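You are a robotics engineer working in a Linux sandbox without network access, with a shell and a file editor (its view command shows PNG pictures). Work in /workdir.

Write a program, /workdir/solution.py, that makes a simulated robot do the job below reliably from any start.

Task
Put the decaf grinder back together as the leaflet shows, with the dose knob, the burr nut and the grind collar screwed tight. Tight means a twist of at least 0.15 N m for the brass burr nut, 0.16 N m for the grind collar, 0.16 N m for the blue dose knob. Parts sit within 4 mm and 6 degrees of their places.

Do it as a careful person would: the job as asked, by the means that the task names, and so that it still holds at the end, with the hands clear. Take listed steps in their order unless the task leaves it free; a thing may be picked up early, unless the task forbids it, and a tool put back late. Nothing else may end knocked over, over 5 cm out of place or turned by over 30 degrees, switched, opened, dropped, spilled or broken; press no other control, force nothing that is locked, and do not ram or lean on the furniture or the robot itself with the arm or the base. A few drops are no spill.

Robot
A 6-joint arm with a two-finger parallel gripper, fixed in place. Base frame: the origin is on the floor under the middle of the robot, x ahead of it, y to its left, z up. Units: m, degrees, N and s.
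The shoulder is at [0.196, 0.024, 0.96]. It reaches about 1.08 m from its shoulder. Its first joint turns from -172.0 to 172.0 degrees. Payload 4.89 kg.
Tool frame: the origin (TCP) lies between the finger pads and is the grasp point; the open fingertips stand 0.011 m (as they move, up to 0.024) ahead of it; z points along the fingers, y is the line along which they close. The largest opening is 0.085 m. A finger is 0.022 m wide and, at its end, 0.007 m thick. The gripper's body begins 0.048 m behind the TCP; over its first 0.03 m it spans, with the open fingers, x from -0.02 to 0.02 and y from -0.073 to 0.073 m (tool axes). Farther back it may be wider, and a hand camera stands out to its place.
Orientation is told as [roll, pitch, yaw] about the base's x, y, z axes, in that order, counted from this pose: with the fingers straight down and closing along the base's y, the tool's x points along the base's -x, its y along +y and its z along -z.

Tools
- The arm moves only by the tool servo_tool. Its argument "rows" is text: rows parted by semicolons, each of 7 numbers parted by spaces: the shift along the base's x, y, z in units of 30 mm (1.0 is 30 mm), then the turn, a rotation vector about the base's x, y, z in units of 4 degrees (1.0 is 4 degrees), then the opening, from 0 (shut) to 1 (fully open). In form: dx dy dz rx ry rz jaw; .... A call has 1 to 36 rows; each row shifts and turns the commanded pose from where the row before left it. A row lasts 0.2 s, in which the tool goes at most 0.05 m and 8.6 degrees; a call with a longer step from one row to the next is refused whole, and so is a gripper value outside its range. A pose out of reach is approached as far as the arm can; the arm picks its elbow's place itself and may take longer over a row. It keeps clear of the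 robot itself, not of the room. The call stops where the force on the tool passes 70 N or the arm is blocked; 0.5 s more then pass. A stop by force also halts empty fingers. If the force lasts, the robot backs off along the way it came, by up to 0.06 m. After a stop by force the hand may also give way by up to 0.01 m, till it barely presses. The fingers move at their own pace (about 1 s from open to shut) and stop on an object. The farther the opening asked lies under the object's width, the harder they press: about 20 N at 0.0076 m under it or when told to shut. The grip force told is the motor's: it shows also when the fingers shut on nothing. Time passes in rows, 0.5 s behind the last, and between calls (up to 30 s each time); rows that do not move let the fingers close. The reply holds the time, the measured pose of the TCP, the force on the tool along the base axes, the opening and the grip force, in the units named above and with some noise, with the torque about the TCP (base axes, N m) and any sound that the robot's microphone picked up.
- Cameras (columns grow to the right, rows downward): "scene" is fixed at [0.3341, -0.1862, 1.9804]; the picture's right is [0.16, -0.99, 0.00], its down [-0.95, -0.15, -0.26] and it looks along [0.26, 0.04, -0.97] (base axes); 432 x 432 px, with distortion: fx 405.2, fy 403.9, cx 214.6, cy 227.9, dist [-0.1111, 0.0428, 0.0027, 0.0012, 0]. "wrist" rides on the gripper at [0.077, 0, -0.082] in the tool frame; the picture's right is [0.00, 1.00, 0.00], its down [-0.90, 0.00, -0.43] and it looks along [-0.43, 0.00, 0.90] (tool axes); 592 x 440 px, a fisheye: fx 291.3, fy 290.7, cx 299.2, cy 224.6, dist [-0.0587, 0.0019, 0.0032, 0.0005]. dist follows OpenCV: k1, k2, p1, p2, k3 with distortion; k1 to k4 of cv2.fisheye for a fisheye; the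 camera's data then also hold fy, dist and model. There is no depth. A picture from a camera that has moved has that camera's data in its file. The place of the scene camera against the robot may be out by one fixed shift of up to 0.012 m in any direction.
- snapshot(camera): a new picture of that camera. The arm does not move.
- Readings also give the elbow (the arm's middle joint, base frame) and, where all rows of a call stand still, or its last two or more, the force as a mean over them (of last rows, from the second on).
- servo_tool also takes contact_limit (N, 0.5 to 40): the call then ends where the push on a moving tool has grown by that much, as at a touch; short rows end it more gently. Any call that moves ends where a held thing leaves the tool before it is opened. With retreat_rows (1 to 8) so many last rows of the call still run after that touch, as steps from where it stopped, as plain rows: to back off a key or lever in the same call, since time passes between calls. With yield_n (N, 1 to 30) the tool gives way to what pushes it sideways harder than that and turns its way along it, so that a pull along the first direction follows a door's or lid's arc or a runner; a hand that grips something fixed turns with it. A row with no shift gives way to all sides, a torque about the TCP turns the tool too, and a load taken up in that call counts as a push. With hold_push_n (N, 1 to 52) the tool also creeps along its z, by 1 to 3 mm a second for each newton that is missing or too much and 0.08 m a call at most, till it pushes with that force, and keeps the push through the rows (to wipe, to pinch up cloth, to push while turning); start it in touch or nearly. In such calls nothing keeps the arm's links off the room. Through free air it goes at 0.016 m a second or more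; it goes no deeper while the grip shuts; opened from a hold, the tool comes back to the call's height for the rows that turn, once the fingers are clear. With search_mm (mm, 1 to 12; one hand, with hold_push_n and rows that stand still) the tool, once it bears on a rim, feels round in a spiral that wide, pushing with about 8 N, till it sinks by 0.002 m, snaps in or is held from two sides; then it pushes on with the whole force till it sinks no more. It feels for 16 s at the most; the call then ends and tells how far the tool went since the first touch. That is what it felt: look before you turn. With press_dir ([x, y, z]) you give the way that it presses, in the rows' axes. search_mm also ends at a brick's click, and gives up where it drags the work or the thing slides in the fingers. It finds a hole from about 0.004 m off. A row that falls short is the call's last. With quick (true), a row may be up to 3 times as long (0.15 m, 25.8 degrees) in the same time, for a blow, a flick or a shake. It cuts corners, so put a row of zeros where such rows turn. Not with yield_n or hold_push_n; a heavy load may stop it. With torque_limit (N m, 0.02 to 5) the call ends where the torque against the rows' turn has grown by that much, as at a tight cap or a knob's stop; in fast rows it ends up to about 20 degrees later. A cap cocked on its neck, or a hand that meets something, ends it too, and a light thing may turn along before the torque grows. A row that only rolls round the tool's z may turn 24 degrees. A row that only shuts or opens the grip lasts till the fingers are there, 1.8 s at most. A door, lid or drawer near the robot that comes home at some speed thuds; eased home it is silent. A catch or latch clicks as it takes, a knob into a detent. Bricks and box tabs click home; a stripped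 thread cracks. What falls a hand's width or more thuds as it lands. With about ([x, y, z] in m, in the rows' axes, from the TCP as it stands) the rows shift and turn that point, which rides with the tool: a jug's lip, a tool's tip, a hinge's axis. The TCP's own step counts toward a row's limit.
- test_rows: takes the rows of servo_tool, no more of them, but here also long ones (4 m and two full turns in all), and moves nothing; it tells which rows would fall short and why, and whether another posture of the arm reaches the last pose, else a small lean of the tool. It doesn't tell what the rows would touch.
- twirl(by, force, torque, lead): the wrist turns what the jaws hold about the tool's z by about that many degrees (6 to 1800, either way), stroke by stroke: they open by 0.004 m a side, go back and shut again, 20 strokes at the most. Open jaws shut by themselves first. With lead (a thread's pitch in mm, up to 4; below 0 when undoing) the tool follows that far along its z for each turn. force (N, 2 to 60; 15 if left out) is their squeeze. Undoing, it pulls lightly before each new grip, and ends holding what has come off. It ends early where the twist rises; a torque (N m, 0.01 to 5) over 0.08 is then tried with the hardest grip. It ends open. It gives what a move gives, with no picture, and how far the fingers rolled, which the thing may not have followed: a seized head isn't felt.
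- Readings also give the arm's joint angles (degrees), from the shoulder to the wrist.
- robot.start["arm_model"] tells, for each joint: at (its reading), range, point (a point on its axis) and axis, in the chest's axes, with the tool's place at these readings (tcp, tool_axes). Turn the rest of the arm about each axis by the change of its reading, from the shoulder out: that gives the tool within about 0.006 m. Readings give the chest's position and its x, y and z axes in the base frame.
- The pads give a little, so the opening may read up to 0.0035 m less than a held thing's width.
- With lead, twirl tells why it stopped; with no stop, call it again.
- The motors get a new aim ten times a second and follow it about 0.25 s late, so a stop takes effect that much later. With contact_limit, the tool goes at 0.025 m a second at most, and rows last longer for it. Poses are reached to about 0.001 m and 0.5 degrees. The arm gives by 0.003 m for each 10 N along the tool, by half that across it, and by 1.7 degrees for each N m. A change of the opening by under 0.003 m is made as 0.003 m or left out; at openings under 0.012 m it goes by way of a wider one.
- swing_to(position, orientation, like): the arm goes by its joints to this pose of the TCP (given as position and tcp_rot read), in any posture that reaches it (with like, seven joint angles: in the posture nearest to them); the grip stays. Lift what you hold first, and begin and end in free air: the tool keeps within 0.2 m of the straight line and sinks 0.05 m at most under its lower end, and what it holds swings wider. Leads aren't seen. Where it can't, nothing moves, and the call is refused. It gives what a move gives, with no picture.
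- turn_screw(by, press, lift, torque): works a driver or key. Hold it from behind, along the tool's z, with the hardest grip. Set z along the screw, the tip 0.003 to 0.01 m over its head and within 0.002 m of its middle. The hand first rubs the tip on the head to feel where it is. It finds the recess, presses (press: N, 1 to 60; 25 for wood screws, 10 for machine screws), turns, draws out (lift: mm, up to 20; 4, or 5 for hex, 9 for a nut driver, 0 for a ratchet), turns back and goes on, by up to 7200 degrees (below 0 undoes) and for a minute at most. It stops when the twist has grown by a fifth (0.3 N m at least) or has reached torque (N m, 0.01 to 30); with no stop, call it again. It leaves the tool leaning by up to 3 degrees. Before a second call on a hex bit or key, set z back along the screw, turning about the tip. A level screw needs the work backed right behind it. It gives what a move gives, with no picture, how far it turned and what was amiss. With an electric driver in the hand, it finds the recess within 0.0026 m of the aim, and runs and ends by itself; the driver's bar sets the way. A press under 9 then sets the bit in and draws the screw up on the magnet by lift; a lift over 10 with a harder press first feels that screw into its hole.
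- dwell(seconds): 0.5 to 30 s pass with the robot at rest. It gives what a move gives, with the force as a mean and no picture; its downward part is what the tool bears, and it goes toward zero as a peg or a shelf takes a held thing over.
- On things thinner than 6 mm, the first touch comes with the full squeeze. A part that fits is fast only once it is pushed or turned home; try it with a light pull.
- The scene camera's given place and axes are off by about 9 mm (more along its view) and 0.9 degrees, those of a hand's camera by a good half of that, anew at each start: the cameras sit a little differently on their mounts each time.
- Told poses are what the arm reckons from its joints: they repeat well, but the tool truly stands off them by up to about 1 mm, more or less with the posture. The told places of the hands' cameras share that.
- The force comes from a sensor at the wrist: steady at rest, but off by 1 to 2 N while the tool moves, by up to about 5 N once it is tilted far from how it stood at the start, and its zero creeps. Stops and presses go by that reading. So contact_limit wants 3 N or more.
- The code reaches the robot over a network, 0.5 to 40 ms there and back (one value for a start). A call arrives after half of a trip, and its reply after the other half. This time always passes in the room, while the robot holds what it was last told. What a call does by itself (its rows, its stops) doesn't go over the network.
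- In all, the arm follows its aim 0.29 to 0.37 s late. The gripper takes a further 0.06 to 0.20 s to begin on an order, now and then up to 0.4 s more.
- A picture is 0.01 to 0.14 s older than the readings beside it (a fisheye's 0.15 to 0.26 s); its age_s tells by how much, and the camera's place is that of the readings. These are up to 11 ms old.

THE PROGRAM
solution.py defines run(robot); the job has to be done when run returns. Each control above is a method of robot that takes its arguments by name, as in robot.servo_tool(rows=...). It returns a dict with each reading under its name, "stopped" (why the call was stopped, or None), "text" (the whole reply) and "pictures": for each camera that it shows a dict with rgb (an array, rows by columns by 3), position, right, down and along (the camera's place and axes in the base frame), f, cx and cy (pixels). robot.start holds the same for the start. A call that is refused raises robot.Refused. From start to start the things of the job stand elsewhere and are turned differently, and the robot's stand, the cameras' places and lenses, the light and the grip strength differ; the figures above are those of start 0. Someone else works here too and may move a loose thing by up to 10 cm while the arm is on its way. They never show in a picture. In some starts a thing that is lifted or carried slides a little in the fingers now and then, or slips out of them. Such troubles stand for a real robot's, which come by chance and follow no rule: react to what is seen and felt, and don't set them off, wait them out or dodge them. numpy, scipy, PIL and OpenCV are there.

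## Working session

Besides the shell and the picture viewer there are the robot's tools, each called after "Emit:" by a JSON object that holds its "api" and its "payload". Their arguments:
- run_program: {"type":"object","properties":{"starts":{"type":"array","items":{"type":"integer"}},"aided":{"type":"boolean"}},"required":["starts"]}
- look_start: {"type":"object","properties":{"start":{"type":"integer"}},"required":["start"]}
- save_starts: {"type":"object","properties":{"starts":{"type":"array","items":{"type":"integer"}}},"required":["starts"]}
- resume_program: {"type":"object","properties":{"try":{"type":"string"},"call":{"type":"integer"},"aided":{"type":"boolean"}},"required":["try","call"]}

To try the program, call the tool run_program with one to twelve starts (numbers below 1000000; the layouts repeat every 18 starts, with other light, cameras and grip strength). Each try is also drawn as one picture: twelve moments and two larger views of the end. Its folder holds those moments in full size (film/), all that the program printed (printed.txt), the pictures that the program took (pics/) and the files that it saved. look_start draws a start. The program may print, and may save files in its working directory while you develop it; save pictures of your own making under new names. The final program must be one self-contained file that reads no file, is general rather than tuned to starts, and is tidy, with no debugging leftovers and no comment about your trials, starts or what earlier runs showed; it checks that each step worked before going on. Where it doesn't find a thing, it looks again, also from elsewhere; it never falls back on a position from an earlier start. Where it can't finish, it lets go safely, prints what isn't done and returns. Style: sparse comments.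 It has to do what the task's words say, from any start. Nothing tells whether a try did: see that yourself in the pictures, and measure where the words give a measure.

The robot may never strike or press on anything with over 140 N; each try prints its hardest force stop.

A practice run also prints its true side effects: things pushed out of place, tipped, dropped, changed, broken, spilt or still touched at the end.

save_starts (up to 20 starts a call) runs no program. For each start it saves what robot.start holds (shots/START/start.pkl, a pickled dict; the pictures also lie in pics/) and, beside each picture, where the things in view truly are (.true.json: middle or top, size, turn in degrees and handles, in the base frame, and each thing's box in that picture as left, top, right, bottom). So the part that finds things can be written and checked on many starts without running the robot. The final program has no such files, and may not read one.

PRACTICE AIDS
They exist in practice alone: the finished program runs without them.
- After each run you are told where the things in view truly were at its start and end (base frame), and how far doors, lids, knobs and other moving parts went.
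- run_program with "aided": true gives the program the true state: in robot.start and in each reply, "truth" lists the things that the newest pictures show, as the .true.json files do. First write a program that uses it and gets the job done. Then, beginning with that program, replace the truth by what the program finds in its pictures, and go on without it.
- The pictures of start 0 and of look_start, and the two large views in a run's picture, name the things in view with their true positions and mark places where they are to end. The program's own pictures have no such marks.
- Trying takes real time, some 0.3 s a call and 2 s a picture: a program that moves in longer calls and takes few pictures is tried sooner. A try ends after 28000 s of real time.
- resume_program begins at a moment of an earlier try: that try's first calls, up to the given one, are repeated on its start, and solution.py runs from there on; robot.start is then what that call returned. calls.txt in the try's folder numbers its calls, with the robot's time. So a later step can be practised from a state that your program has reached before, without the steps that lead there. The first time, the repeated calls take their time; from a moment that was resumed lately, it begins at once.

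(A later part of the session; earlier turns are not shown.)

```bash
cd /workdir; cat src/60_* src/70_*
```

```text
class Hold:
    """Where a part is gripped, in mm: a point between the pads, the height that the fingertips come down to, the
    width, and the radius of the wall for parts that are pinched by their wall."""

    def __init__(self, anchor, tips, width, wall=0.0):
        self.anchor, self.depth = vec(*anchor) * MM, (anchor[2] - tips) * MM
        self.width, self.wall = width * MM, wall * MM
        self.wide, self.free = self.width + 14 * MM, self.width + 8 * MM


HOLDS = {
    'pan': Hold((-57, 0, 16), 9, 22),
    'star': Hold((0, 0, 20), 14.5, 22),
    'sweeper': Hold((0, 0, 10), 5, 22),
    'knob': Hold((0, 0, 7), 3, 25),
    'ring': Hold((0, 0, 52), 42, 3, wall=45.5),
    'doser lid': Hold((0, 0, 21), 13.5, 20),
    'burr': Hold((0, 0, 20), 14.5, 22),
    'nut': Hold((0, 0, 7), 3, 20),
    'spring': Hold((0, 0, 8), 4, 11),
    'carrier': Hold((0, 0, 44), 33, 41),
    'collar': Hold((0, 0, 50), 41.5, 54),
    'pin': Hold((0, 0, 37), 30, 14),
    'hopper': Hold((0, 0, 90), 80, 3, wall=53.3),
    'guard': Hold((0, 0, 50), 40, 12),
    'hopper lid': Hold((0, 0, 21), 13.5, 20),
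}
PAD_HALF = 11 * MM
LEANS = (0, 15, -15, 22, 30, -30, 45, -45, -52, 60, -60)
OFFSETS = ((0, 0), (5, 0), (-5, 0), (0, 5))
CELL = 0.01
GRID = np.stack(np.meshgrid(np.arange(-0.32, 0.42, CELL), np.arange(-0.62, 0.62, CELL)), -1)


def grips(thing, square=False):
    """Tool poses that hold a thing where it rests, each with its cost; square ones lie along its axis."""
    hold, pose = HOLDS[thing.kind], thing.pose
    floor = thing.corners[:, 2].min()
    if pose.tilt > 20:
        yaws = (heading(pose.axis), heading(-pose.axis))
    else:
        yaws = pose.yaw + np.arange(0, 360, 180 if thing.kind == 'pan' else 15)
    ways = itertools.product(yaws, LEANS[:1] if square else LEANS, OFFSETS[:1] if square else OFFSETS,
                             (-1, 1) if hold.wall else (0,))
    for yaw, lean, (slide, rise), side in ways:
        R, sign = tool_axes(yaw, lean), math.copysign(1, lean)
        anchor = pose(hold.anchor) + side * hold.wall * R[:, 1]
        corner = anchor + toward(yaw) * (slide * MM - sign * PAD_HALF * math.cos(math.radians(2 * lean)))
        corner[2] = max(anchor[2] - hold.depth, floor + 1.5 * MM) + rise * MM
        if corner[2] < anchor[2] - 1.5 * MM:
            tool = Pose(corner - R @ vec(sign * PAD_HALF, 0, tip_reach(hold.width)), R)
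            slant = angle_between(tool.axis, -pose.axis)
            yield (abs(lean) + slant * (3 if hold.wall else 1)) / 8 + (abs(slide) + rise) * 0.8, tool


def cheapest_walk(cost, a, b):
    """The rows and columns of the cheapest walk over a grid from cell a to cell b."""
    cells = np.arange(cost.size).reshape(cost.shape)
    steps = ((cells[:-1], cells[1:], 1), (cells[:, :-1], cells[:, 1:], 1),
             (cells[:-1, :-1], cells[1:, 1:], 1.41), (cells[1:, :-1], cells[:-1, 1:], 1.41))
    i, j, length = np.hstack([[p.ravel(), q.ravel(), np.full(p.size, k)] for p, q, k in steps])
    i, j = i.astype(int), j.astype(int)
    graph = sparse.csr_matrix((length * (cost.flat[i] + cost.flat[j]), (i, j)), shape=(cost.size,) * 2)
    onward = dijkstra(graph, directed=False, indices=cells[b], return_predecessors=True)[1]
    walk = [cells[a]]
    while walk[-1] != cells[b]:
        walk.append(onward[walk[-1]])
    return np.unravel_index(walk, cost.shape)


def turning(a, b):
    """A cost for rolling the wrist from one pose to another."""
    twist = Posture(b).twist
    return abs(twist - Posture(a).twist) / 60 + (abs(twist) / 120) ** 2


class Planner:
    """Chooses grips and routes that keep the arm, the hand and its load clear of the things around."""

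    def __init__(self, scene):
        self.scene = scene

    def gaps(self, tool, gap, skip=(), load=None):
        """The distance from each thing nearby, and from the table."""
        points, radii = hand_balls(round(gap / MM))
        centres, sizes = Posture(tool).balls()
        carried = np.zeros((0, 3)) if load is None else load.pose(thinned(load.shape.skin, 400))
        P = np.vstack([tool(points), centres, tool(carried)])
        r = np.r_[radii, sizes, np.zeros(len(carried))]
        return self.scene.distances(P, r, skip), (P[:, 2] - r).min() - self.scene.table

    def strain(self, tools, gaps, least, skip=()):
        """A cost for the tightness of some poses; infinite if one can't be taken."""
        worst = collections.defaultdict(lambda: 1.0)
        if not all(Posture(tool).sound for tool in tools):
            return math.inf
        for tool, gap in zip(tools, gaps):
            distances, height = self.gaps(tool, gap, skip)
            for name, distance in distances.items():
                worst[name] = min(worst[name], distance)
            if height < 0.8 * MM or any(d < least for name, d in distances.items() if name != 'leaflet'):
                return math.inf
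        leaflet = max(0.0, -worst.pop('leaflet', 0.0)) / MM
        return leaflet / 4 + sum(max(0.0, 12 - distance / MM) ** 2 for distance in worst.values()) / 15

    def picking(self, name, grip):
        thing = self.scene.things[name]
        hold = HOLDS[thing.kind]
        tools = [backed(grip, d) for d in (0, 0.02, 0.045)]
        tools += [within_reach(backed(grip, 0.1)), within_reach(lifted(grip, 0.03))]
        hand = hand_balls(round(hold.wide / MM))
        closing = grip(hand[0] + (0, 0, tip_reach(hold.width) - tip_reach(hold.wide)))
        if min((thing.distance(P) - hand[1]).min() for P in (closing, tools[1](hand[0]))) < 0.8 * MM:
            return math.inf
        return self.strain(tools, [hold.wide] * 5, 2 * MM, skip=[name])

    def placing(self, name, tools, load):
        """The cost of taking the load through the tool poses, and of letting go at the last."""
        hold = HOLDS[load.kind]
        leave = [backed(tools[-1], d) for d in (0, 0.02, 0.05)]
        cost = self.strain(leave + tools[::-1], [hold.free] * 3 + [hold.width] * len(tools), 0.8 * MM, skip=[name])
        for a, b in zip(tools[:-2], tools[1:-1]):
            for tool in between(a, b, step=0.015):
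                if cost < math.inf and min(self.gaps(tool, hold.width, [name], load)[0].values(), default=1) < 2.5 * MM:
                    return math.inf
        return cost

    def best_path(self, name, load, grip, paths, bound=math.inf, known=None):
        """The cost and the path, out of some with their costs, that suit a grip best; no path if none is under bound."""
        best, known = (bound, None), {} if known is None else known
        for cost, path in paths if bound > 0 else ():
            tools = [pose * load.pose.inv() for pose in path]
            cost += turning(grip, tools[-1]) + angle_between(tools[-1].axis, -UP) / 15
            if cost < best[0]:
                key = tuple(np.round(np.r_[tools[0].p, tools[-1].p, tools[-1].R.ravel() / 20] / MM))
                if key not in known:
                    known[key] = self.placing(name, tools, load)
                if cost + known[key] < best[0]:
                    best = (cost + known[key], path)
        return best

    def choose(self, name, paths, start, square=False):
        """The best grip on a thing and the path to put it down by, or None."""
        thing, known = self.scene.things[name], {}
        best, tried = (math.inf, None), 0
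        options = [(cost + turning(start, grip), grip) for cost, grip in grips(thing, square) if Posture(grip).sound]
        for cost, grip in sorted(options, key=lambda option: option[0]):
            if cost >= best[0] or tried > 12:
                break
            tried += best[1] is not None
            cost += self.picking(name, grip)
            if cost < best[0]:
                load = Thing(thing.kind, grip.inv() * thing.pose)
                extra, path = self.best_path(name, load, grip, paths, best[0] - cost, known)
                if path:
                    best = (cost + extra, (grip, path))
        return best[1]

    def detours(self, name, thing):
        """Lists of paths to free spots on the table, where a part can be taken anew: upright, or else as it lies."""
        ring = np.array([toward(a) for a in range(0, 360, 30)] + [vec(0, 0)]) * thing.shape.radius * 0.8 + 5 * MM * UP
        ranked = []
        for p in self.scene.tabletop:
            x, y, _ = self.scene.frame.inv()(p)
            if 0.42 < norm((p - SHOULDER)[:2]) < 0.8 and x > -0.24 + thing.shape.radius and abs(y) < 0.5:
                distances = self.scene.distances(p + ring, np.zeros(len(ring)), [name], 0.12)
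                room = min(distances.values(), default=0.12)
                if room > 10 * MM:
                    ranked.append((norm(p - thing.centre) - 10 * min(room, 0.06) - 4 * distances.get('grinder', 0.12), p))
        spots = []
        for _, p in sorted(ranked, key=lambda pair: pair[0]):
            if len(spots) < 3 and all(norm(p - other) > 0.08 for other in spots):
                spots.append(p)
        for rest in (Pose(), resting(thing.shape, thing.pose.tilt))[:1 + (thing.pose.tilt > 20)]:
            fussy = thing.kind == 'pan' or rest.tilt > 20
            for spot in spots:
                goals = [(a, Pose(spot, spin(UP, heading(spot - SHOULDER) + a)) * rest) for a in range(-180, 180, 15)]
                yield [(fussy * abs(a) / 15, [lifted(goal, 0.02), goal]) for a, goal in goals]

    def vantage(self, thing, gap, ahead=0.055):
        """A pose, clear of everything and with the fingers somewhat ahead of a thing, from which the camera sees it."""
        above = vec(*thing.centre[:2], max(self.scene.table + 0.15, thing.corners[:, 2].max() + 0.1))
        bearing = Posture(Pose(above, FINGERS_DOWN)).bearing
        ways = itertools.product(np.arange(0, 0.3, 0.04), (0, -45, 45, -90, 90))
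        for rise, turn in sorted(ways, key=lambda way: way[0] + abs(way[1]) / 1500):
            tool = within_reach(Pose(above + ahead * toward(bearing + turn) + rise * UP, tool_axes(bearing + turn)))
            if self.clear([tool], gap, None, 20 * MM):
                return tool
        raise Trouble(f'the {thing.kind} cannot be looked at')

    def clear(self, poses, gap, load, margin, skip=()):
        """Whether the straight ways between the poses keep a margin from all things."""
        tools = poses[:1] + [tool for a, b in zip(poses, poses[1:]) for tool in between(a, b, step=0.025, turn=12)]
        return all(min(self.gaps(tool, gap, skip, load)[0].values(), default=1) > margin for tool in tools)

    def way_out(self, tool, gap):
        """The nearest pose, back along the fingers, from which the hand can rise straight up."""
        poses = [within_reach(backed(tool, back)) for back in (0, 0.03, 0.06, 0.1)]
        return next((k for k in poses if self.clear([k, within_reach(lifted(k, 0.15))], gap, None, 0, ['leaflet'])), tool)

    def route(self, start, goal, gap, load):
        """Waypoints from the start to the goal."""
        if not load and self.clear([start, goal], gap, load, 8 * MM):
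            return [goal]
        a, b = self.way_out(start, gap), self.way_out(goal, gap)
        hanging = max(k.p[2] - self.gaps(k, gap, load=load)[1] for k in (a, b))
        ways = [[within_reach(lifted(k, max(0.0, z - k.p[2]))) for k in (a, b)] for z in hanging + np.arange(0.12, 0.5, 0.02)]
        ways = [(18 * MM, way) for way in ways]
        if load:
            ways.insert(0, (7 * MM, self.low_way(a, b, gap, load)))
        for margin, way in ways:
            if self.clear(way, gap, load, margin):
                poses = [start, a, *way, b, goal]
                return [k for last, k in zip(poses, poses[1:-1]) if norm(k.p - last.p) > 2 * MM] + [goal]
        raise Trouble('there is no clear way for the hand')

    def headroom(self, tools, gap, load):
        """For each cell of the grid, how high the load's centre has to be for the hand and the load to pass."""
        relief = np.zeros(GRID.shape[:2], np.float32)
        for thing in self.scene.things.values():
            for solid in thing.shape.solids:
                P = self.scene.frame.inv()(thing.pose(solid.hull))
                cells = cv2.convexHull(np.int32(np.round((P[:, :2] - GRID[0, 0]) / CELL)))
                relief = np.maximum(relief, cv2.fillConvexPoly(0 * relief, cells, float(P[:, 2].max())))
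        points, radii = hand_balls(round(gap / MM))
        balls = []
        for tool in tools:
            wrist, sizes = (k[-3:] for k in Posture(tool).balls())
            P = np.vstack([tool(points), wrist, tool(load.corners)]) - tool(load.centre)
            r = np.r_[radii, sizes, np.zeros(len(load.corners))]
            balls.append([np.hypot(P[:, 0], P[:, 1]) + r, r - P[:, 2]])
        reach, depth = np.hstack(balls)
        disks = [(k, cv2.getStructuringElement(cv2.MORPH_ELLIPSE, (2 * k + 7,) * 2)) for k in range(int(reach.max() / CELL) + 1)]
        return np.max([cv2.dilate(relief, disk) + depth[reach >= k * CELL].max() for k, disk in disks], axis=0) + 14 * MM

    def low_way(self, a, b, gap, load):
        """Waypoints that keep a load as near the bare table as the things on it allow, so that it cannot fall far."""
        frame, axes = self.scene.frame, blend(a, b)[1]
        need = self.headroom([a] + between(a, b, step=1, turn=25), gap, load)
        ends = [frame.inv()(tool(load.centre)) for tool in (a, b)]
        brink = ramp(np.minimum(GRID[..., 0] - TABLE_X[0], TABLE_Y[1] - abs(GRID[..., 1])), 0.12, 0.0)
        cost = (1 + (need - need.min()) / 0.015) * (1 + 12 * brink)
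        walk = cheapest_walk(cost, *[np.unravel_index(np.linalg.norm(GRID - p[:2], axis=2).argmin(), need.shape) for p in ends])
        P = np.c_[GRID[walk], ndimage.grey_closing(ndimage.maximum_filter1d(need[walk], 5), 9)]
        share = np.cumsum(1 / cost[walk]) / np.sum(1 / cost[walk])
        stops = [(vec(*p[:2], max(p[2], P[k, 2])), t) for p, k, t in zip(ends, (0, -1), (0, 1))]
        stops[1:1] = zip(P[2:-2:2], share[2:-2:2])
        return [within_reach(Pose(frame(p) - axes(t) @ load.centre, axes(t))) for p, t in stops]
TABLE_GUESS = 0.74
CARRY_STEP = 0.024


class Worker:
    """Finds loose things, picks them up and sets them down."""

    def __init__(self, robot):
        self.hand = Hand(robot)
        self.scene = self.planner = self.load = None
        self.grip_gap, self.unseen = 0.0, np.zeros(3)

    def note(self, *words, **values):
        pass

    def look(self):
        view = self.hand.look()
        view.find_white(self.scene.tabletop)
        return view

    def travel(self, goal):
        route = self.planner.route(self.hand.pose, goal, self.hand.span, self.load)
        stopped = self.hand.move(*route, step=CARRY_STEP if self.load else 0.048)
        self.check_grip()
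        if stopped or norm(self.hand.pose.p - goal.p) > 8 * MM:
            raise Trouble('the hand did not get where it was sent')

    def register(self):
        """Finds the grinder, and with it the camera's error on its mount; returns the pictures taken."""
        for y, yaw in ((-0.12, 0), (-0.4, -30), (0.15, 10), (-0.25, 20)):
            self.hand.move(Pose((0.62, y, 1.2), tool_axes(yaw)))
            views = [self.hand.look()]
            grinder = find_grinder(views[0], TABLE_GUESS)
            if grinder is None:
                continue
            for x, z, turn, lean in ((-60, 300, 90, 0), (-60, 300, 0, 0), (-60, 300, -90, 0), (-130, 260, 0, 20)):
                self.hand.move(within_reach(grinder * Pose(vec(x, 0, z) * MM, tool_axes(turn, lean))))
                views.append(self.hand.look())
            grinder, mount, share = calibrate(views, grinder)
            if share > 0.5:
                self.hand.mount, self.scene = mount, Scene(grinder)
                self.planner = Planner(self.scene)
                for view in views:
                    view.camera = view.told * mount
                    view.find_white(self.scene.tabletop)
                return views[1:]
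        raise GiveUp('the grinder was not found')

    def views_from(self, spots, height):
        """Pictures from above some spots, given in the grinder's frame."""
        views = []
        for x, y in spots:
            poses = (within_reach(self.scene.frame * Pose((x, y, z), tool_axes(0))) for z in np.arange(height, 0.5, 0.04))
            pose = next((k for k in poses if self.planner.clear([k], self.hand.span, None, 20 * MM)), None)
            if pose:
                self.travel(pose)
                views.append(self.look())
        return views

    def survey(self, names, views=(), shift=0.0, plate=False):
        spots = [(x + shift, y - shift) for x, y in ((-0.17, 0.13), (-0.17, 0.38), (0.05, 0.38), (0.05, 0.13),
                                                     (0.05, -0.13), (0.05, -0.38), (-0.17, -0.38), (-0.17, -0.13))]
        self.scene.find(names, [*views, *self.views_from(spots, 0.28)], plate=plate)

    def search(self, names, near):
        """Looks for things again: around where they were, then all over the table."""
        for name in names:
            self.scene.things.pop(name, None)
        x, y, _ = self.scene.frame.inv()(near)
        views = self.views_from([(x + dx, y + dy) for dx, dy in ((-0.03, -0.09), (0.11, 0), (-0.03, 0.09))], 0.22)
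        for plate in (False, True):
            self.scene.find(names, views, np.clip((x - 0.2, x + 0.2), *TABLE_X), np.clip((y - 0.2, y + 0.2), *TABLE_Y), plate)
        for shift, plate in ((0.0, False), (-0.04, True)):
            if any(name not in self.scene.things for name in names):
                self.survey(names, views, shift, plate)
        self.note('search', names, found={n: (self.scene.things[n].score, self.scene.things[n].pose.p, self.scene.things[n].pose.tilt) for n in names if n in self.scene.things})

    def sight(self, name, views):
        """Updates a loose thing's pose from pictures; false if the newest doesn't show it there.

        A faint likeness will do where the thing was missed before and has been found there again.
        """
        thing = self.scene.things[name]
        for view in views:
            self.scene.unmask(view, name)
        score, pose = self.scene.examine(thing.kind, thing.pose, views if thing.kind == 'spring' else views[-1:], 0.6)
        self.note('sight', name, score=score, pose=pose, old=thing.pose)
        if score > 0.3:
            thing.pose = pose
            return True
        last, self.unseen = self.unseen, thing.centre
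        return score > 0.1 and norm(last - thing.centre) < 3 * MM

    def strays(self, name, view):
        """The neighbours of a thing that the picture doesn't show where they were."""
        centre, gone = self.scene.things[name].centre, []
        for other, thing in self.scene.things.items():
            if thing.loose and other != name and other not in SUPPORTS and norm(thing.centre - centre) < 0.24:
                self.scene.unmask(view, other)
                if view.shows(thinned(thing.corners, 100)).mean() > 0.7 and unit(view.camera.p - thing.centre)[2] > 0.7:
                    score = self.scene.examine(thing.kind, thing.pose, [view], 0.6)[0]
                    self.note('stray', other, score=score)
                    if score < 0.2:
                        gone.append(other)
        return gone

    def inspect(self, name):
        """Looks at a thing and its neighbours from above, and searches for those that have been moved."""
        searched = []
        for _ in range(4):
            if name not in self.scene.things:
                self.search([name], self.hand.pose.p)
            if name not in self.scene.things:
                raise GiveUp(f'the {name} was not found')
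            thing = self.scene.things[name]
            views = []
            for ahead in (0.11, 0.0) if thing.kind == 'spring' else (0.055,):
                self.travel(self.planner.vantage(thing, self.hand.span, ahead))
                views.append(self.look())
            gone = [other for other in self.strays(name, views[-1]) if other not in searched]
            gone += [] if self.sight(name, views) else [name]
            if not gone:
                return views
            self.search(gone, thing.centre)
            searched += gone
        raise Trouble('it does not stay put')

    def pick(self, name, grip, views):
        """Closes the fingers on a thing, after a last look from just above it."""
        thing, hand = self.scene.things[name], self.hand
        hold, planned = HOLDS[thing.kind], thing.pose
        rise = thing.corners[:, 2].max() + 18 * MM - grip(vec(0, 0, tip_reach(hold.width)))[2]
        distance = rise / -grip.axis[2]
        hand.jaw = hold.wide / FULL_GAP
        self.travel(within_reach(backed(grip, distance)))
        if (not self.sight(name, [*views, self.look()]) or norm(thing.pose(hold.anchor) - planned(hold.anchor)) > 6 * MM
                or abs(thing.pose.axis @ planned.axis) < 0.9):
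            raise Trouble('it is not where it was')
        grip = thing.pose * planned.inv() * grip
        hand.settle(backed(grip, distance), vec(0, 0, 0.02), tolerance=0.7 * MM)
        if hand.shift(grip.axis * ((grip.p - hand.pose.p) @ grip.axis), step=5 * MM, rest=1, contact_limit=5):
            if norm(hand.pose.p - grip.p) > 4 * MM:
                raise Trouble('the fingers met something on their way')
            hand.shift(-1 * MM * grip.axis)
        hand.set_gap(0)
        if not max(hold.width - 4 * MM, hold.width / 2) < hand.gap < hold.width + 4 * MM:
            raise Trouble('the fingers missed it')
        view = self.look()
        self.scene.unmask(view, name)
        expected = thing.pose.moved(grip.R[:, 1] * ((view.tool.p - grip.p) @ grip.R[:, 1]))
        pose = expected if thing.kind == 'spring' else refine(thing.shape, expected, [view], (4, 3, 2, 1.5))
        self.note('gripped', name, pose=pose, old=expected, tool=view.tool)
        self.load, self.grip_gap = Thing(thing.kind, view.tool.inv() * pose), hand.gap
        del self.scene.things[name]

    @property
    def held(self):
        """Where the load is."""
        return self.hand.pose * self.load.pose

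    @property
    def gripping(self):
        return bool(self.load) and self.hand.gap > self.grip_gap - 2.5 * MM

    def holding_at(self, pose):
        """The tool's pose that puts the load at a pose."""
        return pose * self.load.pose.inv()

    def check_grip(self):
        if self.load and not self.gripping:
            raise Trouble('it slipped out of the fingers')

    def check_load(self):
        """Looks whether the load has slid in the fingers."""
        if self.load.kind != 'spring':
            view = self.look()
            pivot = view.tool(vec(0, 0, tip_reach(self.grip_gap) - 7 * MM))
            pose = sag(self.load.shape, view.tool * self.load.pose, view, pivot, view.tool.R[:, 1], self.load.kind in PERIODS)
            self.note('hover', self.load.kind, pose=pose, old=view.tool * self.load.pose)
            self.load.pose = view.tool.inv() * pose

    def lower(self, goal):
        """Lowers the load until it touches, at most to a little under a pose."""
        self.hand.shift((goal.p[2] - self.held.p[2] - 5 * MM) * UP, step=5 * MM, contact_limit=4)
        self.check_grip()

    def set_down(self, name, path):
        self.travel(self.holding_at(path[0]))
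        self.check_load()
        self.hand.settle(self.holding_at(path[0]), self.load.pose.p, tolerance=1 * MM)
        self.lower(path[-1])
        self.release(name, path[-1], loose=True)

    def put_aside(self, name):
        for paths in self.planner.detours(name, Thing(self.load.kind, self.held)):
            path = self.planner.best_path(name, self.load, self.hand.pose, paths)[1]
            if path:
                return self.set_down(name, path)
        raise GiveUp(f'there is no room to put the {name} down')

    def release(self, name, pose, loose):
        self.scene.things[name], self.load = Thing(self.load.kind, pose, loose), None
        self.withdraw(HOLDS[kind_of(name)].free)

    def withdraw(self, gap):
        self.hand.set_gap(gap)
        self.hand.move(within_reach(backed(self.hand.pose, 0.05)), step=0.02)
```

```bash
cd /workdir; cat src/80_* src/90_* dev/log.py dev/drop.py tmp/mock.py
```

```text
class Step:
    """A step of the leaflet, in mm: the part, its seat and yaw in the grinder's frame, how far above the seat it meets
    its guide, how far above it may be let go, the part that it is centred on, and the turns and pitch of its thread."""

    def __init__(self, name, seat, entry, yaw=0.0, slack=3.0, on=None, turns=0, pitch=0.0):
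        self.name, self.kind, self.on = name, kind_of(name), on
        self.seat, self.entry, self.yaw, self.slack = vec(*seat) * MM, entry * MM, yaw, slack * MM
        self.turns, self.pitch, self.thread = turns, pitch, turns * pitch * MM


STEPS = [
    Step('pan', (-121, 0, 18), 4, slack=5),
    Step('star', (-120, 0, 95), 52, yaw=90),
    Step('sweeper', (-120, 0, 121), 26, yaw=90),
    Step('knob', (-120, 0, 137), 10, turns=6, pitch=1.25),
    Step('ring', (-120, 0, 95), 56),
    Step('doser lid', (-120, 0, 151.3), 5, on='ring'),
    Step('burr', (0, 0, 170.3), 37),
    Step('nut', (0, 0, 196), 11, turns=6, pitch=1.25),
    *[Step(f'spring {k + 1}', (*post[:2] / MM, 187.5), 23, slack=9) for k, post in enumerate(POSTS)],
    Step('carrier', (0, 0, 183.5), 27),
    Step('collar', (0, 0, 178), 60, turns=3, pitch=2.2),
    Step('pin', (0, -69, 150), 22),
    Step('hopper', (0, 0, 224), 13),
    Step('guard', (0, 0, 253), 72, on='hopper'),
    Step('hopper lid', (0, 0, 318.5), 5, on='hopper'),
]
HOVER = 14 * MM
TIGHT = 0.24
ATTEMPTS = 8


class Job(Worker):
    """Works through the leaflet."""

    def seat(self, step, yaw=0.0):
        seat = self.scene.frame * Pose(step.seat, spin(UP, step.yaw + yaw))
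        return Pose((*self.scene.things[step.on].pose.p[:2], seat.p[2]), seat.R) if step.on else seat

    def paths(self, step):
        """The ways, each with its cost, by which a part may come to its seat."""
        if step.kind == 'pan':
            seat = self.seat(step)
            over = lifted(seat, 12 * MM)
            entries = [(abs(a) / 30, over.moved(seat.R @ toward(a + 180) * 0.11)) for a in range(-90, 91, 30)]
            return [(cost, [lifted(entry, 0.02), entry, over, seat]) for cost, entry in entries]
        seats = [self.seat(step, yaw) for yaw in range(0, 360, PERIODS.get(step.kind, 15))]
        return [(drop / 2, [lifted(seat, step.entry + HOVER), lifted(seat, drop * MM + step.thread)])
                for seat in seats for drop in ((0, 4, 8) if step.kind == 'spring' else (0,))]

    def fetch(self, step):
        """Takes up a part so that it can go to its seat, by way of a roomier spot if need be; returns the path."""
        for _ in range(4):
            views = self.inspect(step.name)
            thing = self.scene.things[step.name]
            choice = self.planner.choose(step.name, self.paths(step), self.hand.pose, square=bool(step.turns))
            if choice:
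                self.pick(step.name, choice[0], views)
                return choice[1]
            detours = self.planner.detours(step.name, thing)
            choice = next(filter(None, (self.planner.choose(step.name, k, self.hand.pose) for k in detours)), None)
            if not choice:
                break
            self.pick(step.name, choice[0], views)
            self.set_down(step.name, choice[1])
        raise GiveUp(f'the {step.name} cannot be gripped where it is')

    def insert(self, step, path):
        """Takes the load along its path and down onto its seat or thread, feeling for the way in where it stands proud."""
        hand, goal = self.hand, path[-1]

        def height():
            return self.held.p[2] - goal.p[2]

        if not self.over_seat(step, self.held):
            self.travel(self.holding_at(path[0]))
            self.check_load()
            hand.move(*map(self.holding_at, path[1:-1] or path[:1]), step=0.02, rest=1)
        for reach in (4, 7):
            hand.settle(self.holding_at(path[-2]), self.load.pose.p, tolerance=(0.6 if self.load.shape.radius > 0.05 else 0.35) * MM)
            self.lower(goal)
            self.note('lowered', step.name, height=height(), pose=self.held)
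            if height() > (1.5 if step.turns else 2.5) * MM:
                hand.send([STILL] * 2, hold_push_n=8, search_mm=reach, press_dir=[0, 0, -1])
                self.check_grip()
                self.note('searched', step.name, height=height(), pose=self.held)
            if height() < step.slack:
                return
            hand.shift((path[-2].p[2] - self.held.p[2]) * UP, step=0.01, rest=3)
            self.check_grip()
            self.check_load()
        hand.move(*map(self.holding_at, path[-2::-1]), step=0.02)
        raise Trouble('it does not go down on its seat')

    def over_seat(self, step, pose):
        offset = pose.p - self.seat(step).p
        return norm(offset[:2]) < 15 * MM and offset[2] > -8 * MM

    def screw(self, step):
        """Screws the load down until the twist has risen to TIGHT; undoes it if that comes too soon."""
        hand, due, turned = self.hand, step.turns * 360, 0.0
        for force in (20, 20, 30, 40):
            ahead = max(due - turned, 0)
            rolled, why = hand.twirl(by=min(ahead + 400, 1800), force=force, torque=TIGHT, lead=step.pitch if ahead else 0.1)
            turned += abs(rolled)
            self.note('twirled', step.name, rolled=rolled, why=why, pose=self.held)
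            if 'rose to the torque' in why and turned > due - 400:
                return
        if turned < due - 400:
            hand.twirl(by=-min(turned + 540, 1800), force=40, lead=-step.pitch)
        hand.set_gap(0)
        if hand.shift((step.entry + HOVER) * UP, step=2 * MM, contact_limit=10) and self.gripping:
            self.release(step.name, self.seat(step), loose=False)
            raise GiveUp(f'the {step.name} is on its thread but not surely tight')
        raise Trouble('it does not take on its thread')

    def seen_at(self, step, seat):
        """The part's pose if a new picture shows it at about its seat."""
        shape, view = SHAPES[step.kind], self.look()
        self.scene.unmask(view, step.name, Thing(step.kind, seat))
        if step.kind == 'spring':
            score, pose = match_outline(shape, 'coil', [seat], [view], reach=3 * MM)
            self.note('seen', step.name, score=score, pose=pose, old=seat)
            return seat if score > 0.62 else None
        pose = refine(shape, seat, [view])
        score = likeness(shape, pose, [view], 0.6)
        self.note('seen', step.name, score=score, pose=pose, old=seat)
        return pose if score > 0.27 else None

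    def confirm(self, step, seat):
        """Looks whether a part that was felt to be home has stayed there."""
        def home(pose):
            turn = wrap(pose.yaw - seat.yaw) if step.kind in PERIODS else 0
            return norm(pose.p - seat.p) < step.slack and abs(turn) < 3.5

        placed = self.scene.things[step.name]
        pose = self.seen_at(step, seat)
        if not (pose and home(pose)):
            self.travel(self.planner.vantage(placed, self.hand.span))
            pose = self.seen_at(step, seat) or pose
        if pose is None:
            self.search([step.name], seat.p)
            if self.scene.things.setdefault(step.name, placed).loose:
                raise Trouble('it has not stayed on its seat')
        elif home(pose):
            placed.pose = pose
        elif not step.turns:
            self.scene.things[step.name] = Thing(step.kind, pose)
            raise Trouble('it sits off its place')

    def recover(self, step):
        """Frees the hand after trouble, and finds a part that was lost."""
        if self.gripping:
            return self.put_aside(step.name)
        lost, self.load = self.load and self.held, None
        self.withdraw(HOLDS[step.kind].free if lost else HOLDS[step.kind].wide)
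        if lost and self.over_seat(step, lost):
            seat = Pose(lifted(self.seat(step), step.thread).p, spin(UP, lost.yaw))
            pose = self.seen_at(step, seat)
            if pose:
                self.scene.things[step.name] = Thing(step.kind, pose)
                return None
        if lost:
            self.search([step.name], lost.p)

    def fit(self, step):
        """Does a step, starting it anew where it goes wrong."""
        troubled = False
        for _ in range(ATTEMPTS):
            try:
                if troubled:
                    self.recover(step)
                path = self.fetch(step)
                self.insert(step, path)
                if step.turns:
                    self.screw(step)
                seat = Pose(self.seat(step).p, path[-1].R)
                self.release(step.name, seat, loose=False)
                return self.confirm(step, seat)
            except (Trouble, self.hand.robot.Refused) as trouble:
                print(f'{step.name}: {trouble}')
                troubled = True
        raise GiveUp(f'the {step.name} could not be fitted')

    def stand_clear(self, name):
        """Puts down what the hand still holds and takes the hand away from the grinder."""
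        with contextlib.suppress(Trouble, GiveUp):
            if self.gripping:
                self.put_aside(name)
        if self.gripping:
            self.hand.shift(-0.3 * UP, step=5 * MM, contact_limit=4)
            self.release(name, self.held, loose=True)
        self.load = None
        with contextlib.suppress(Trouble):
            self.travel(within_reach(self.scene.frame * Pose((-0.2, -0.15, 0.42), tool_axes(0))))
def run(robot):
    job, left = Job(robot), list(STEPS)
    try:
        job.survey([*SUPPORTS, *(step.name for step in STEPS)], job.register())
        while left:
            job.fit(left[0])
            left.pop(0)
        print('The grinder is assembled.')
    except (GiveUp, Trouble, robot.Refused) as reason:
        print(f'Stopped: {reason}. Not done: {", ".join(step.name for step in left)}.')
    if job.scene:
        job.stand_clear(left[0].name if left else None)
import pickle, time, os, sys, traceback
LOG = []
def r1(x, k=1000): return np.round(np.array(x) * k, 1).tolist()
class Spy:
    def __init__(s, robot, calls=0):
        s.r, s.start, s.Refused, s.calls, s.truth, s.time, s.loud = robot, robot.start, robot.Refused, calls, None, 0, False
    def __getattr__(s, name):
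        def call(**k):
            r = getattr(s.r, name)(**k); s.calls += 1
            s.time = r.get('time_s', s.time)
            if name == 'snapshot':
                s.truth = r.get('truth'); s.picture = {k: v for k, v in r['pictures']['wrist'].items() if k != 'rgb'}
            else:
                known = ('time_s', 'position', 'tcp_rot', 'ft_force', 'ft_torque', 'finger_gap', 'gripper_force', 'joint angles', 'elbow', 'chest position', 'chest axes', 'mean force', "joints allow a turn about the tool's z of")
                extra = [l[:170] for l in r['text'].split('\n') if l.split(':')[0] not in known and l != r['stopped']]
                LOG.append(dict(what='call', call=s.calls, name=name, args={a: b for a, b in k.items() if a != 'rows'}, rows=k.get('rows', '').count(';') + 1, extra=extra, reading={a: b for a, b in r.items() if a not in ('truth', 'pictures', 'text')}))
            return r
        return call
_look = Hand.look
def look(self):
    v = _look(self); s = self.robot
    LOG.append(dict(what='view', call=s.calls, time=s.time, picture=s.picture, tool=(v.tool.p, v.tool.R), gap=v.gap, truth=s.truth)); v.call = s.calls
    return v
Hand.look = look
def note(self, *words, **values):
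    s = self.hand.robot
    LOG.append(dict(what='note', call=s.calls, time=s.time, words=words, values={k: (v.p, v.R) if isinstance(v, Pose) else v for k, v in values.items()}))
Worker.note = note
def freeze(job):
    return dict(mount=(job.hand.mount.p, job.hand.mount.R), cam=(job.hand.from_camera.p, job.hand.from_camera.R), jaw=job.hand.jaw, things={n: (t.kind, t.pose.p, t.pose.R, t.loose) for n, t in job.scene.things.items()})
def thaw(robot, state):
    job = Job.__new__(Job); h = job.hand = Hand.__new__(Hand)
    h.robot, h.reading, h.jaw, h.mount, h.from_camera = robot, robot.start, state['jaw'], Pose(*state['mount']), Pose(*state['cam'])
    job.scene = Scene(Pose(*state['things']['grinder'][1:3])); job.planner = Planner(job.scene); job.load = None; job.grip_gap = 0.0; job.unseen = np.zeros(3)
    job.scene.things = {n: Thing(k, Pose(p, R), l) for n, (k, p, R, l) in state['things'].items()}
    return job
def checkpoint(job, name):
    s = job.hand.robot
    job.hand.send([STILL])
    LOG.append(dict(what='state', call=s.calls, time=s.time, name=name, state=freeze(job), position=job.hand.reading['position']))
    pickle.dump(LOG, open('log.pkl', 'wb'))
def resumed(robot):
    import glob
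    if robot.start['time_s'] < 1: return None
    for f in sorted(glob.glob('../*/log.pkl'), reverse=True):
        if int(f[3:6]) < 9: break
        try: L = pickle.load(open(f, 'rb'))
        except Exception: continue
        for e in L:
            if e['what'] == 'state' and abs(e['time'] - robot.start['time_s']) < 3 and norm(np.array(e['position']) - robot.start['position']) < 0.002:
                LOG.append(dict(e)); return e
    raise RuntimeError('no state')
_fit = Job.fit
def fit(self, step):
    checkpoint(self, step.name)
    return _fit(self, step)
Job.fit = fit
_run = run
def run(robot):
    global Job, STEPS
    state = resumed(robot); spy = Spy(robot, state['call'] if state else 0); t0 = time.process_time()
    try:
        if state:
            job = thaw(spy, state['state']); left = STEPS[[s.name for s in STEPS].index(state['name']):]
            try:
                while left:
                    job.fit(left[0]); left.pop(0)
                print('The grinder is assembled.')
            except (GiveUp, Trouble, robot.Refused) as reason:
                print('Stopped:', reason, left[0].name)
            job.stand_clear(left[0].name if left else None)
        else:
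            _run(spy)
    except Exception:
        traceback.print_exc(file=sys.stdout)
    finally:
        pickle.dump(LOG, open('log.pkl', 'wb'))
        print('time', spy.time, 'calls', spy.calls, 'cpu', round(time.process_time() - t0))
# practice only: lets parts fall on purpose, to see where they land and whether they are recovered
import random
DROP = dict(armed=None, done=set(), job=None, rnd=None)
_insert = Job.insert
def insert(self, step, path):
    if DROP['rnd'] is None: DROP['rnd'] = random.Random(int(os.getcwd().split('start')[-1]))
    DROP['job'] = self
    DROP['armed'] = step if step.name not in DROP['done'] and DROP['rnd'].random() < DROP_SHARE else None
    DROP['done'].add(step.name)
    try: return _insert(self, step, path)
    finally: DROP['armed'] = None
Job.insert = insert
DROP_SHARE = 0.75
_send = Hand.send
def send(self, rows, **options):
    step, job, rnd = DROP['armed'], DROP['job'], DROP['rnd']
    if not step or len(rows) < 8: return _send(self, rows, **options)
    DROP['armed'] = None
    P = job.scene.frame.inv()(job.held(job.load.shape.middle) + np.cumsum([r[:3] * 0.03 for r in rows], axis=0))
    near = [k for k, p in enumerate(P[:-3]) if k > 3 and -0.2 < p[0] < 0.17 and abs(p[1]) < 0.11]
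    k = rnd.choice(near) - 2 if near and rnd.random() < 0.75 else rnd.randrange(2, min(len(rows) - 4, 22))
    jaws = [self.jaw] * k + [(job.grip_gap + 0.012) / FULL_GAP] * 3
    for i in range(0, k + 3, 36):
        self.reading = self.robot.servo_tool(rows='; '.join(' '.join(f'{v:.5f}' for v in (*r, j)) for r, j in zip(rows[i:i + 36], jaws[i:i + 36])))
        if self.reading['stopped']: break
    job.note('dropped', step.name, t=k * 0.2, pose=job.held)
    _send(self, [STILL])
    return 'dropped'
Hand.send = send
_fit2 = Job.fit
def fit(self, step):
    if step.on and step.on not in self.scene.things: return
    try: _fit2(self, step)
    except GiveUp as why:
        print('   FAILED', why); self.note('failed', step.name); self.load = None
        if step.name in self.scene.things and step.name in ('ring', 'hopper'): self.scene.things['lost ' + step.name] = self.scene.things.pop(step.name)
Job.fit = fit
import sys,pickle,time,copy,random; sys.path.insert(0,'.')
import sol; from sol import *
res={**pickle.load(open('tmp/scenes161502.pkl','rb')),**pickle.load(open('tmp/scenes345789.pkl','rb'))}
S0=pickle.load(open('shots/0/start.pkl','rb'))
CAM=Pose(S0['position'],FINGERS_DOWN).inv()*told_camera(S0['pictures']['wrist'])
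class Mock:
    class Refused(Exception): pass
    def __init__(s,run,slip):
        s.g=Pose(*res[run]['grinder'][1:]); s.sc=Scene(s.g); s.pl=Planner(s.sc); s.slip=slip
        for n,(k,p,R) in res[run].items():
            if k not in('leaflet','grinder'):
                t=Thing(k,Pose(p,R))
                if k=='spring' and t.pose.tilt>20 and not(run.endswith('t0') and n=='spring 3'): t=Thing(k,Pose((*t.centre[:2],s.sc.floor(t.centre)),s.g.R))
                s.sc.things[n]=t
        s.pose=Pose(S0['position'],FINGERS_DOWN); s.gap=0.085; s.t=0; s.held=None; s.start={**S0}; s.bad={}; s.trace=[]; s.carry=0; s.twirled=0; s.pics=0
    def reading(s,stopped=None,**k):
        return dict(time_s=s.t,position=list(s.pose.p),tcp_rot=list(Rotation.from_matrix(s.pose.R@FINGERS_DOWN).as_euler('xyz',degrees=True)),finger_gap=s.gap,stopped=stopped,text='',**k)
    def snapshot(s,camera):
        c=s.pose*CAM; s.pics+=1; return dict(pictures={'wrist':{**S0['pictures']['wrist'],'position':c.p,'right':c.R[:,0],'down':c.R[:,1],'along':c.R[:,2]}})
    def letgo(s):
        n,l=s.held; s.sc.things[n]=Thing(l.kind,s.pose*l.pose); s.held=None
    def twirl(s,by,force,torque=None,lead=0):
        assert 6<=abs(by)<=1800
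        st=[k for k in STEPS if k.name==s.held[0]][0]; r=min(by,st.turns*360-s.twirled); s.twirled+=r; s.pose=lifted(s.pose,-r/360*lead*MM); s.t+=r/360*25
        return s.reading('the twist at the wrist rose to the torque asked for' if r<by else None,**{'fingers rolled':r})
    def servo_tool(s,rows,contact_limit=None,**k):
        rows=[np.array(r.split(),float) for r in rows.split(';')]; assert len(rows)<=36
        for r in rows:
            assert norm(r[:3])*0.03<=0.0501 and norm(r[3:6])*4<=8.6,r
            s.t+=max(0.2,norm(r[:3])*0.03/0.025 if contact_limit else 0)
            s.pose=Pose(s.pose.p+r[:3]*0.03,Rotation.from_rotvec(r[3:6]*4,degrees=True).as_matrix()@s.pose.R)
            want=r[6]*0.085
            if s.held and want>s.gap+0.002: s.letgo()
            if not s.held:
                s.gap=want
                if want==0:
                    n=min((n for n,t in s.sc.things.items() if t.kind in HOLDS),key=lambda n:s.sc.things[n].distance(s.pose(vec(0,0,0.018))[None])[0])
                    t=s.sc.things[n]
                    if t.distance(s.pose(vec(0,0,0.018))[None])[0]<HOLDS[t.kind].width/2+0.002:
                        s.held=(n,Thing(t.kind,s.pose.inv()*t.pose)); del s.sc.things[n]; s.gap=HOLDS[t.kind].width+0.0005; s.carry=0; s.twirled=0; s.t+=1; s.doom=random.uniform(3,40) if random.random()<s.slip else 1e9
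            if not Posture(s.pose).sound: s.bad['unsound',s.held and s.held[0]]=round(Posture(s.pose).twist),round(Posture(s.pose).span,3)
            if not contact_limit and norm(r[:3])>0:
                d,h=s.pl.gaps(s.pose,s.gap,load=s.held and s.held[1])
                for n,x in {**d,'table':h}.items():
                    if x<0.0 and n!='leaflet': s.bad[n,s.held and s.held[0]]=min(s.bad.get((n,s.held and s.held[0]),9),round(x*1000,1))
            if s.held:
                n,l=s.held; p=s.pose*l.pose; low=p(l.shape.corners)[:,2].min(); s.trace.append((n,s.g.inv()(p(l.shape.middle)),low-s.sc.table)); s.carry+=1
                st=[k for k in STEPS if k.name==n][0]; seat=s.g(st.seat); near=norm((p.p-seat)[:2])<0.01
                if s.carry>s.doom:
                    tilt=random.choice((0,*TILTS.get(l.kind,()))); s.held=None; s.gap=0
                    for k in range(999):
                        c=p(l.shape.middle)+vec(random.gauss(0,0.01+k*0.001),random.gauss(0,0.01+k*0.001))
                        t=Thing(l.kind,Pose((*c[:2],s.sc.floor(c)),spin(UP,random.uniform(0,360)))*resting(l.shape,tilt)); P=t.pose(t.shape.skin)+0.002*UP
                        if min(s.sc.distances(P,np.zeros(len(P)),['leaflet']).values(),default=1)>0.001 and s.g.inv()(c)[0]>-0.28: break
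                    s.sc.things[n]=t; s.last=(n,tilt,np.round(s.g.inv()(t.centre)*1000).tolist(),{k:round(float(v)*1000) for k,v in s.sc.distances(P,np.zeros(len(P)),['leaflet',n],0.05).items() if v<0.05})
                    print('   mock slip',n,tilt); return s.reading('the held thing left the tool')
                floor=seat[2]+st.thread if near else s.sc.table
                if contact_limit and low<floor: s.pose=lifted(s.pose,floor-low); return s.reading('contact')
        s.t+=0.6
        return s.reading()
def play(run,slip=0):
    m=Mock(run,slip)
    def register(self): self.scene=Scene(m.g); self.planner=Planner(self.scene); self.hand.move(Pose((0.62,-0.12,1.2),tool_axes(0))); return []
    def find(self,names,views,*a,**k):
        for n in names:
            if n not in self.things and n in m.sc.things: self.things[n]=Thing(m.sc.things[n].kind,m.sc.things[n].pose); self.things[n].score=1
    Worker.register=register; Scene.find=find; Scene.examine=lambda self,k,p,v,*a:next(((0.8,t.pose) for t in m.sc.things.values() if t.kind==k and norm(t.centre-p(t.shape.middle))<0.008),(0.0,p))
    sol.refine=lambda sh,p,v,r=None:p; sol.likeness=lambda sh,p,v,*a:0.8*any(t.shape is sh and norm(t.pose.p-p.p)<0.008 for t in m.sc.things.values()); sol.sag=lambda sh,p,*a:p; sol.match_outline=lambda sh,t,ps,v,reach=0:(sol.likeness(sh,ps[0],v),ps[0])
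    t0=time.time(); sol.run(m); print(run,'cpu',round(time.time()-t0),'sim',round(m.t),'pics',m.pics,m.bad,getattr(m,'last',''))
    return m
def draw(m,run):
    im=np.full((760,1260,3),255,np.uint8); f=lambda p:(int(630-p[1]*1000),int(430-p[0]*1000))
    for n,(k,p,R) in res[run].items():
        for so in SHAPES[k].solids: cv2.fillConvexPoly(im,cv2.convexHull(np.int32([f(q) for q in m.g.inv()(Pose(p,R)(so.hull))])),(200,200,200))
    for (n,p,h),(n2,q,h2) in zip(m.trace,m.trace[1:]):
        if n==n2: c=min(1,max(h,h2)/0.15); cv2.line(im,f(p),f(q),(0,int(200*(1-c)),int(255*c)),2)
        else: cv2.putText(im,n2,f(q),0,0.5,(255,0,0))
    return im
if __name__=='__main__':
    ims=[]
    for run in res:
        if any(run.endswith('t'+a) for a in sys.argv[2:]): ims.append(draw(play(run,float(sys.argv[1])),run))
    sys.path.insert(0,'tmp'); from mont import mont; mont(ims,2,'tmp/a.png' if sys.argv[2]=='0' else 'tmp/b.png',0.7)
```

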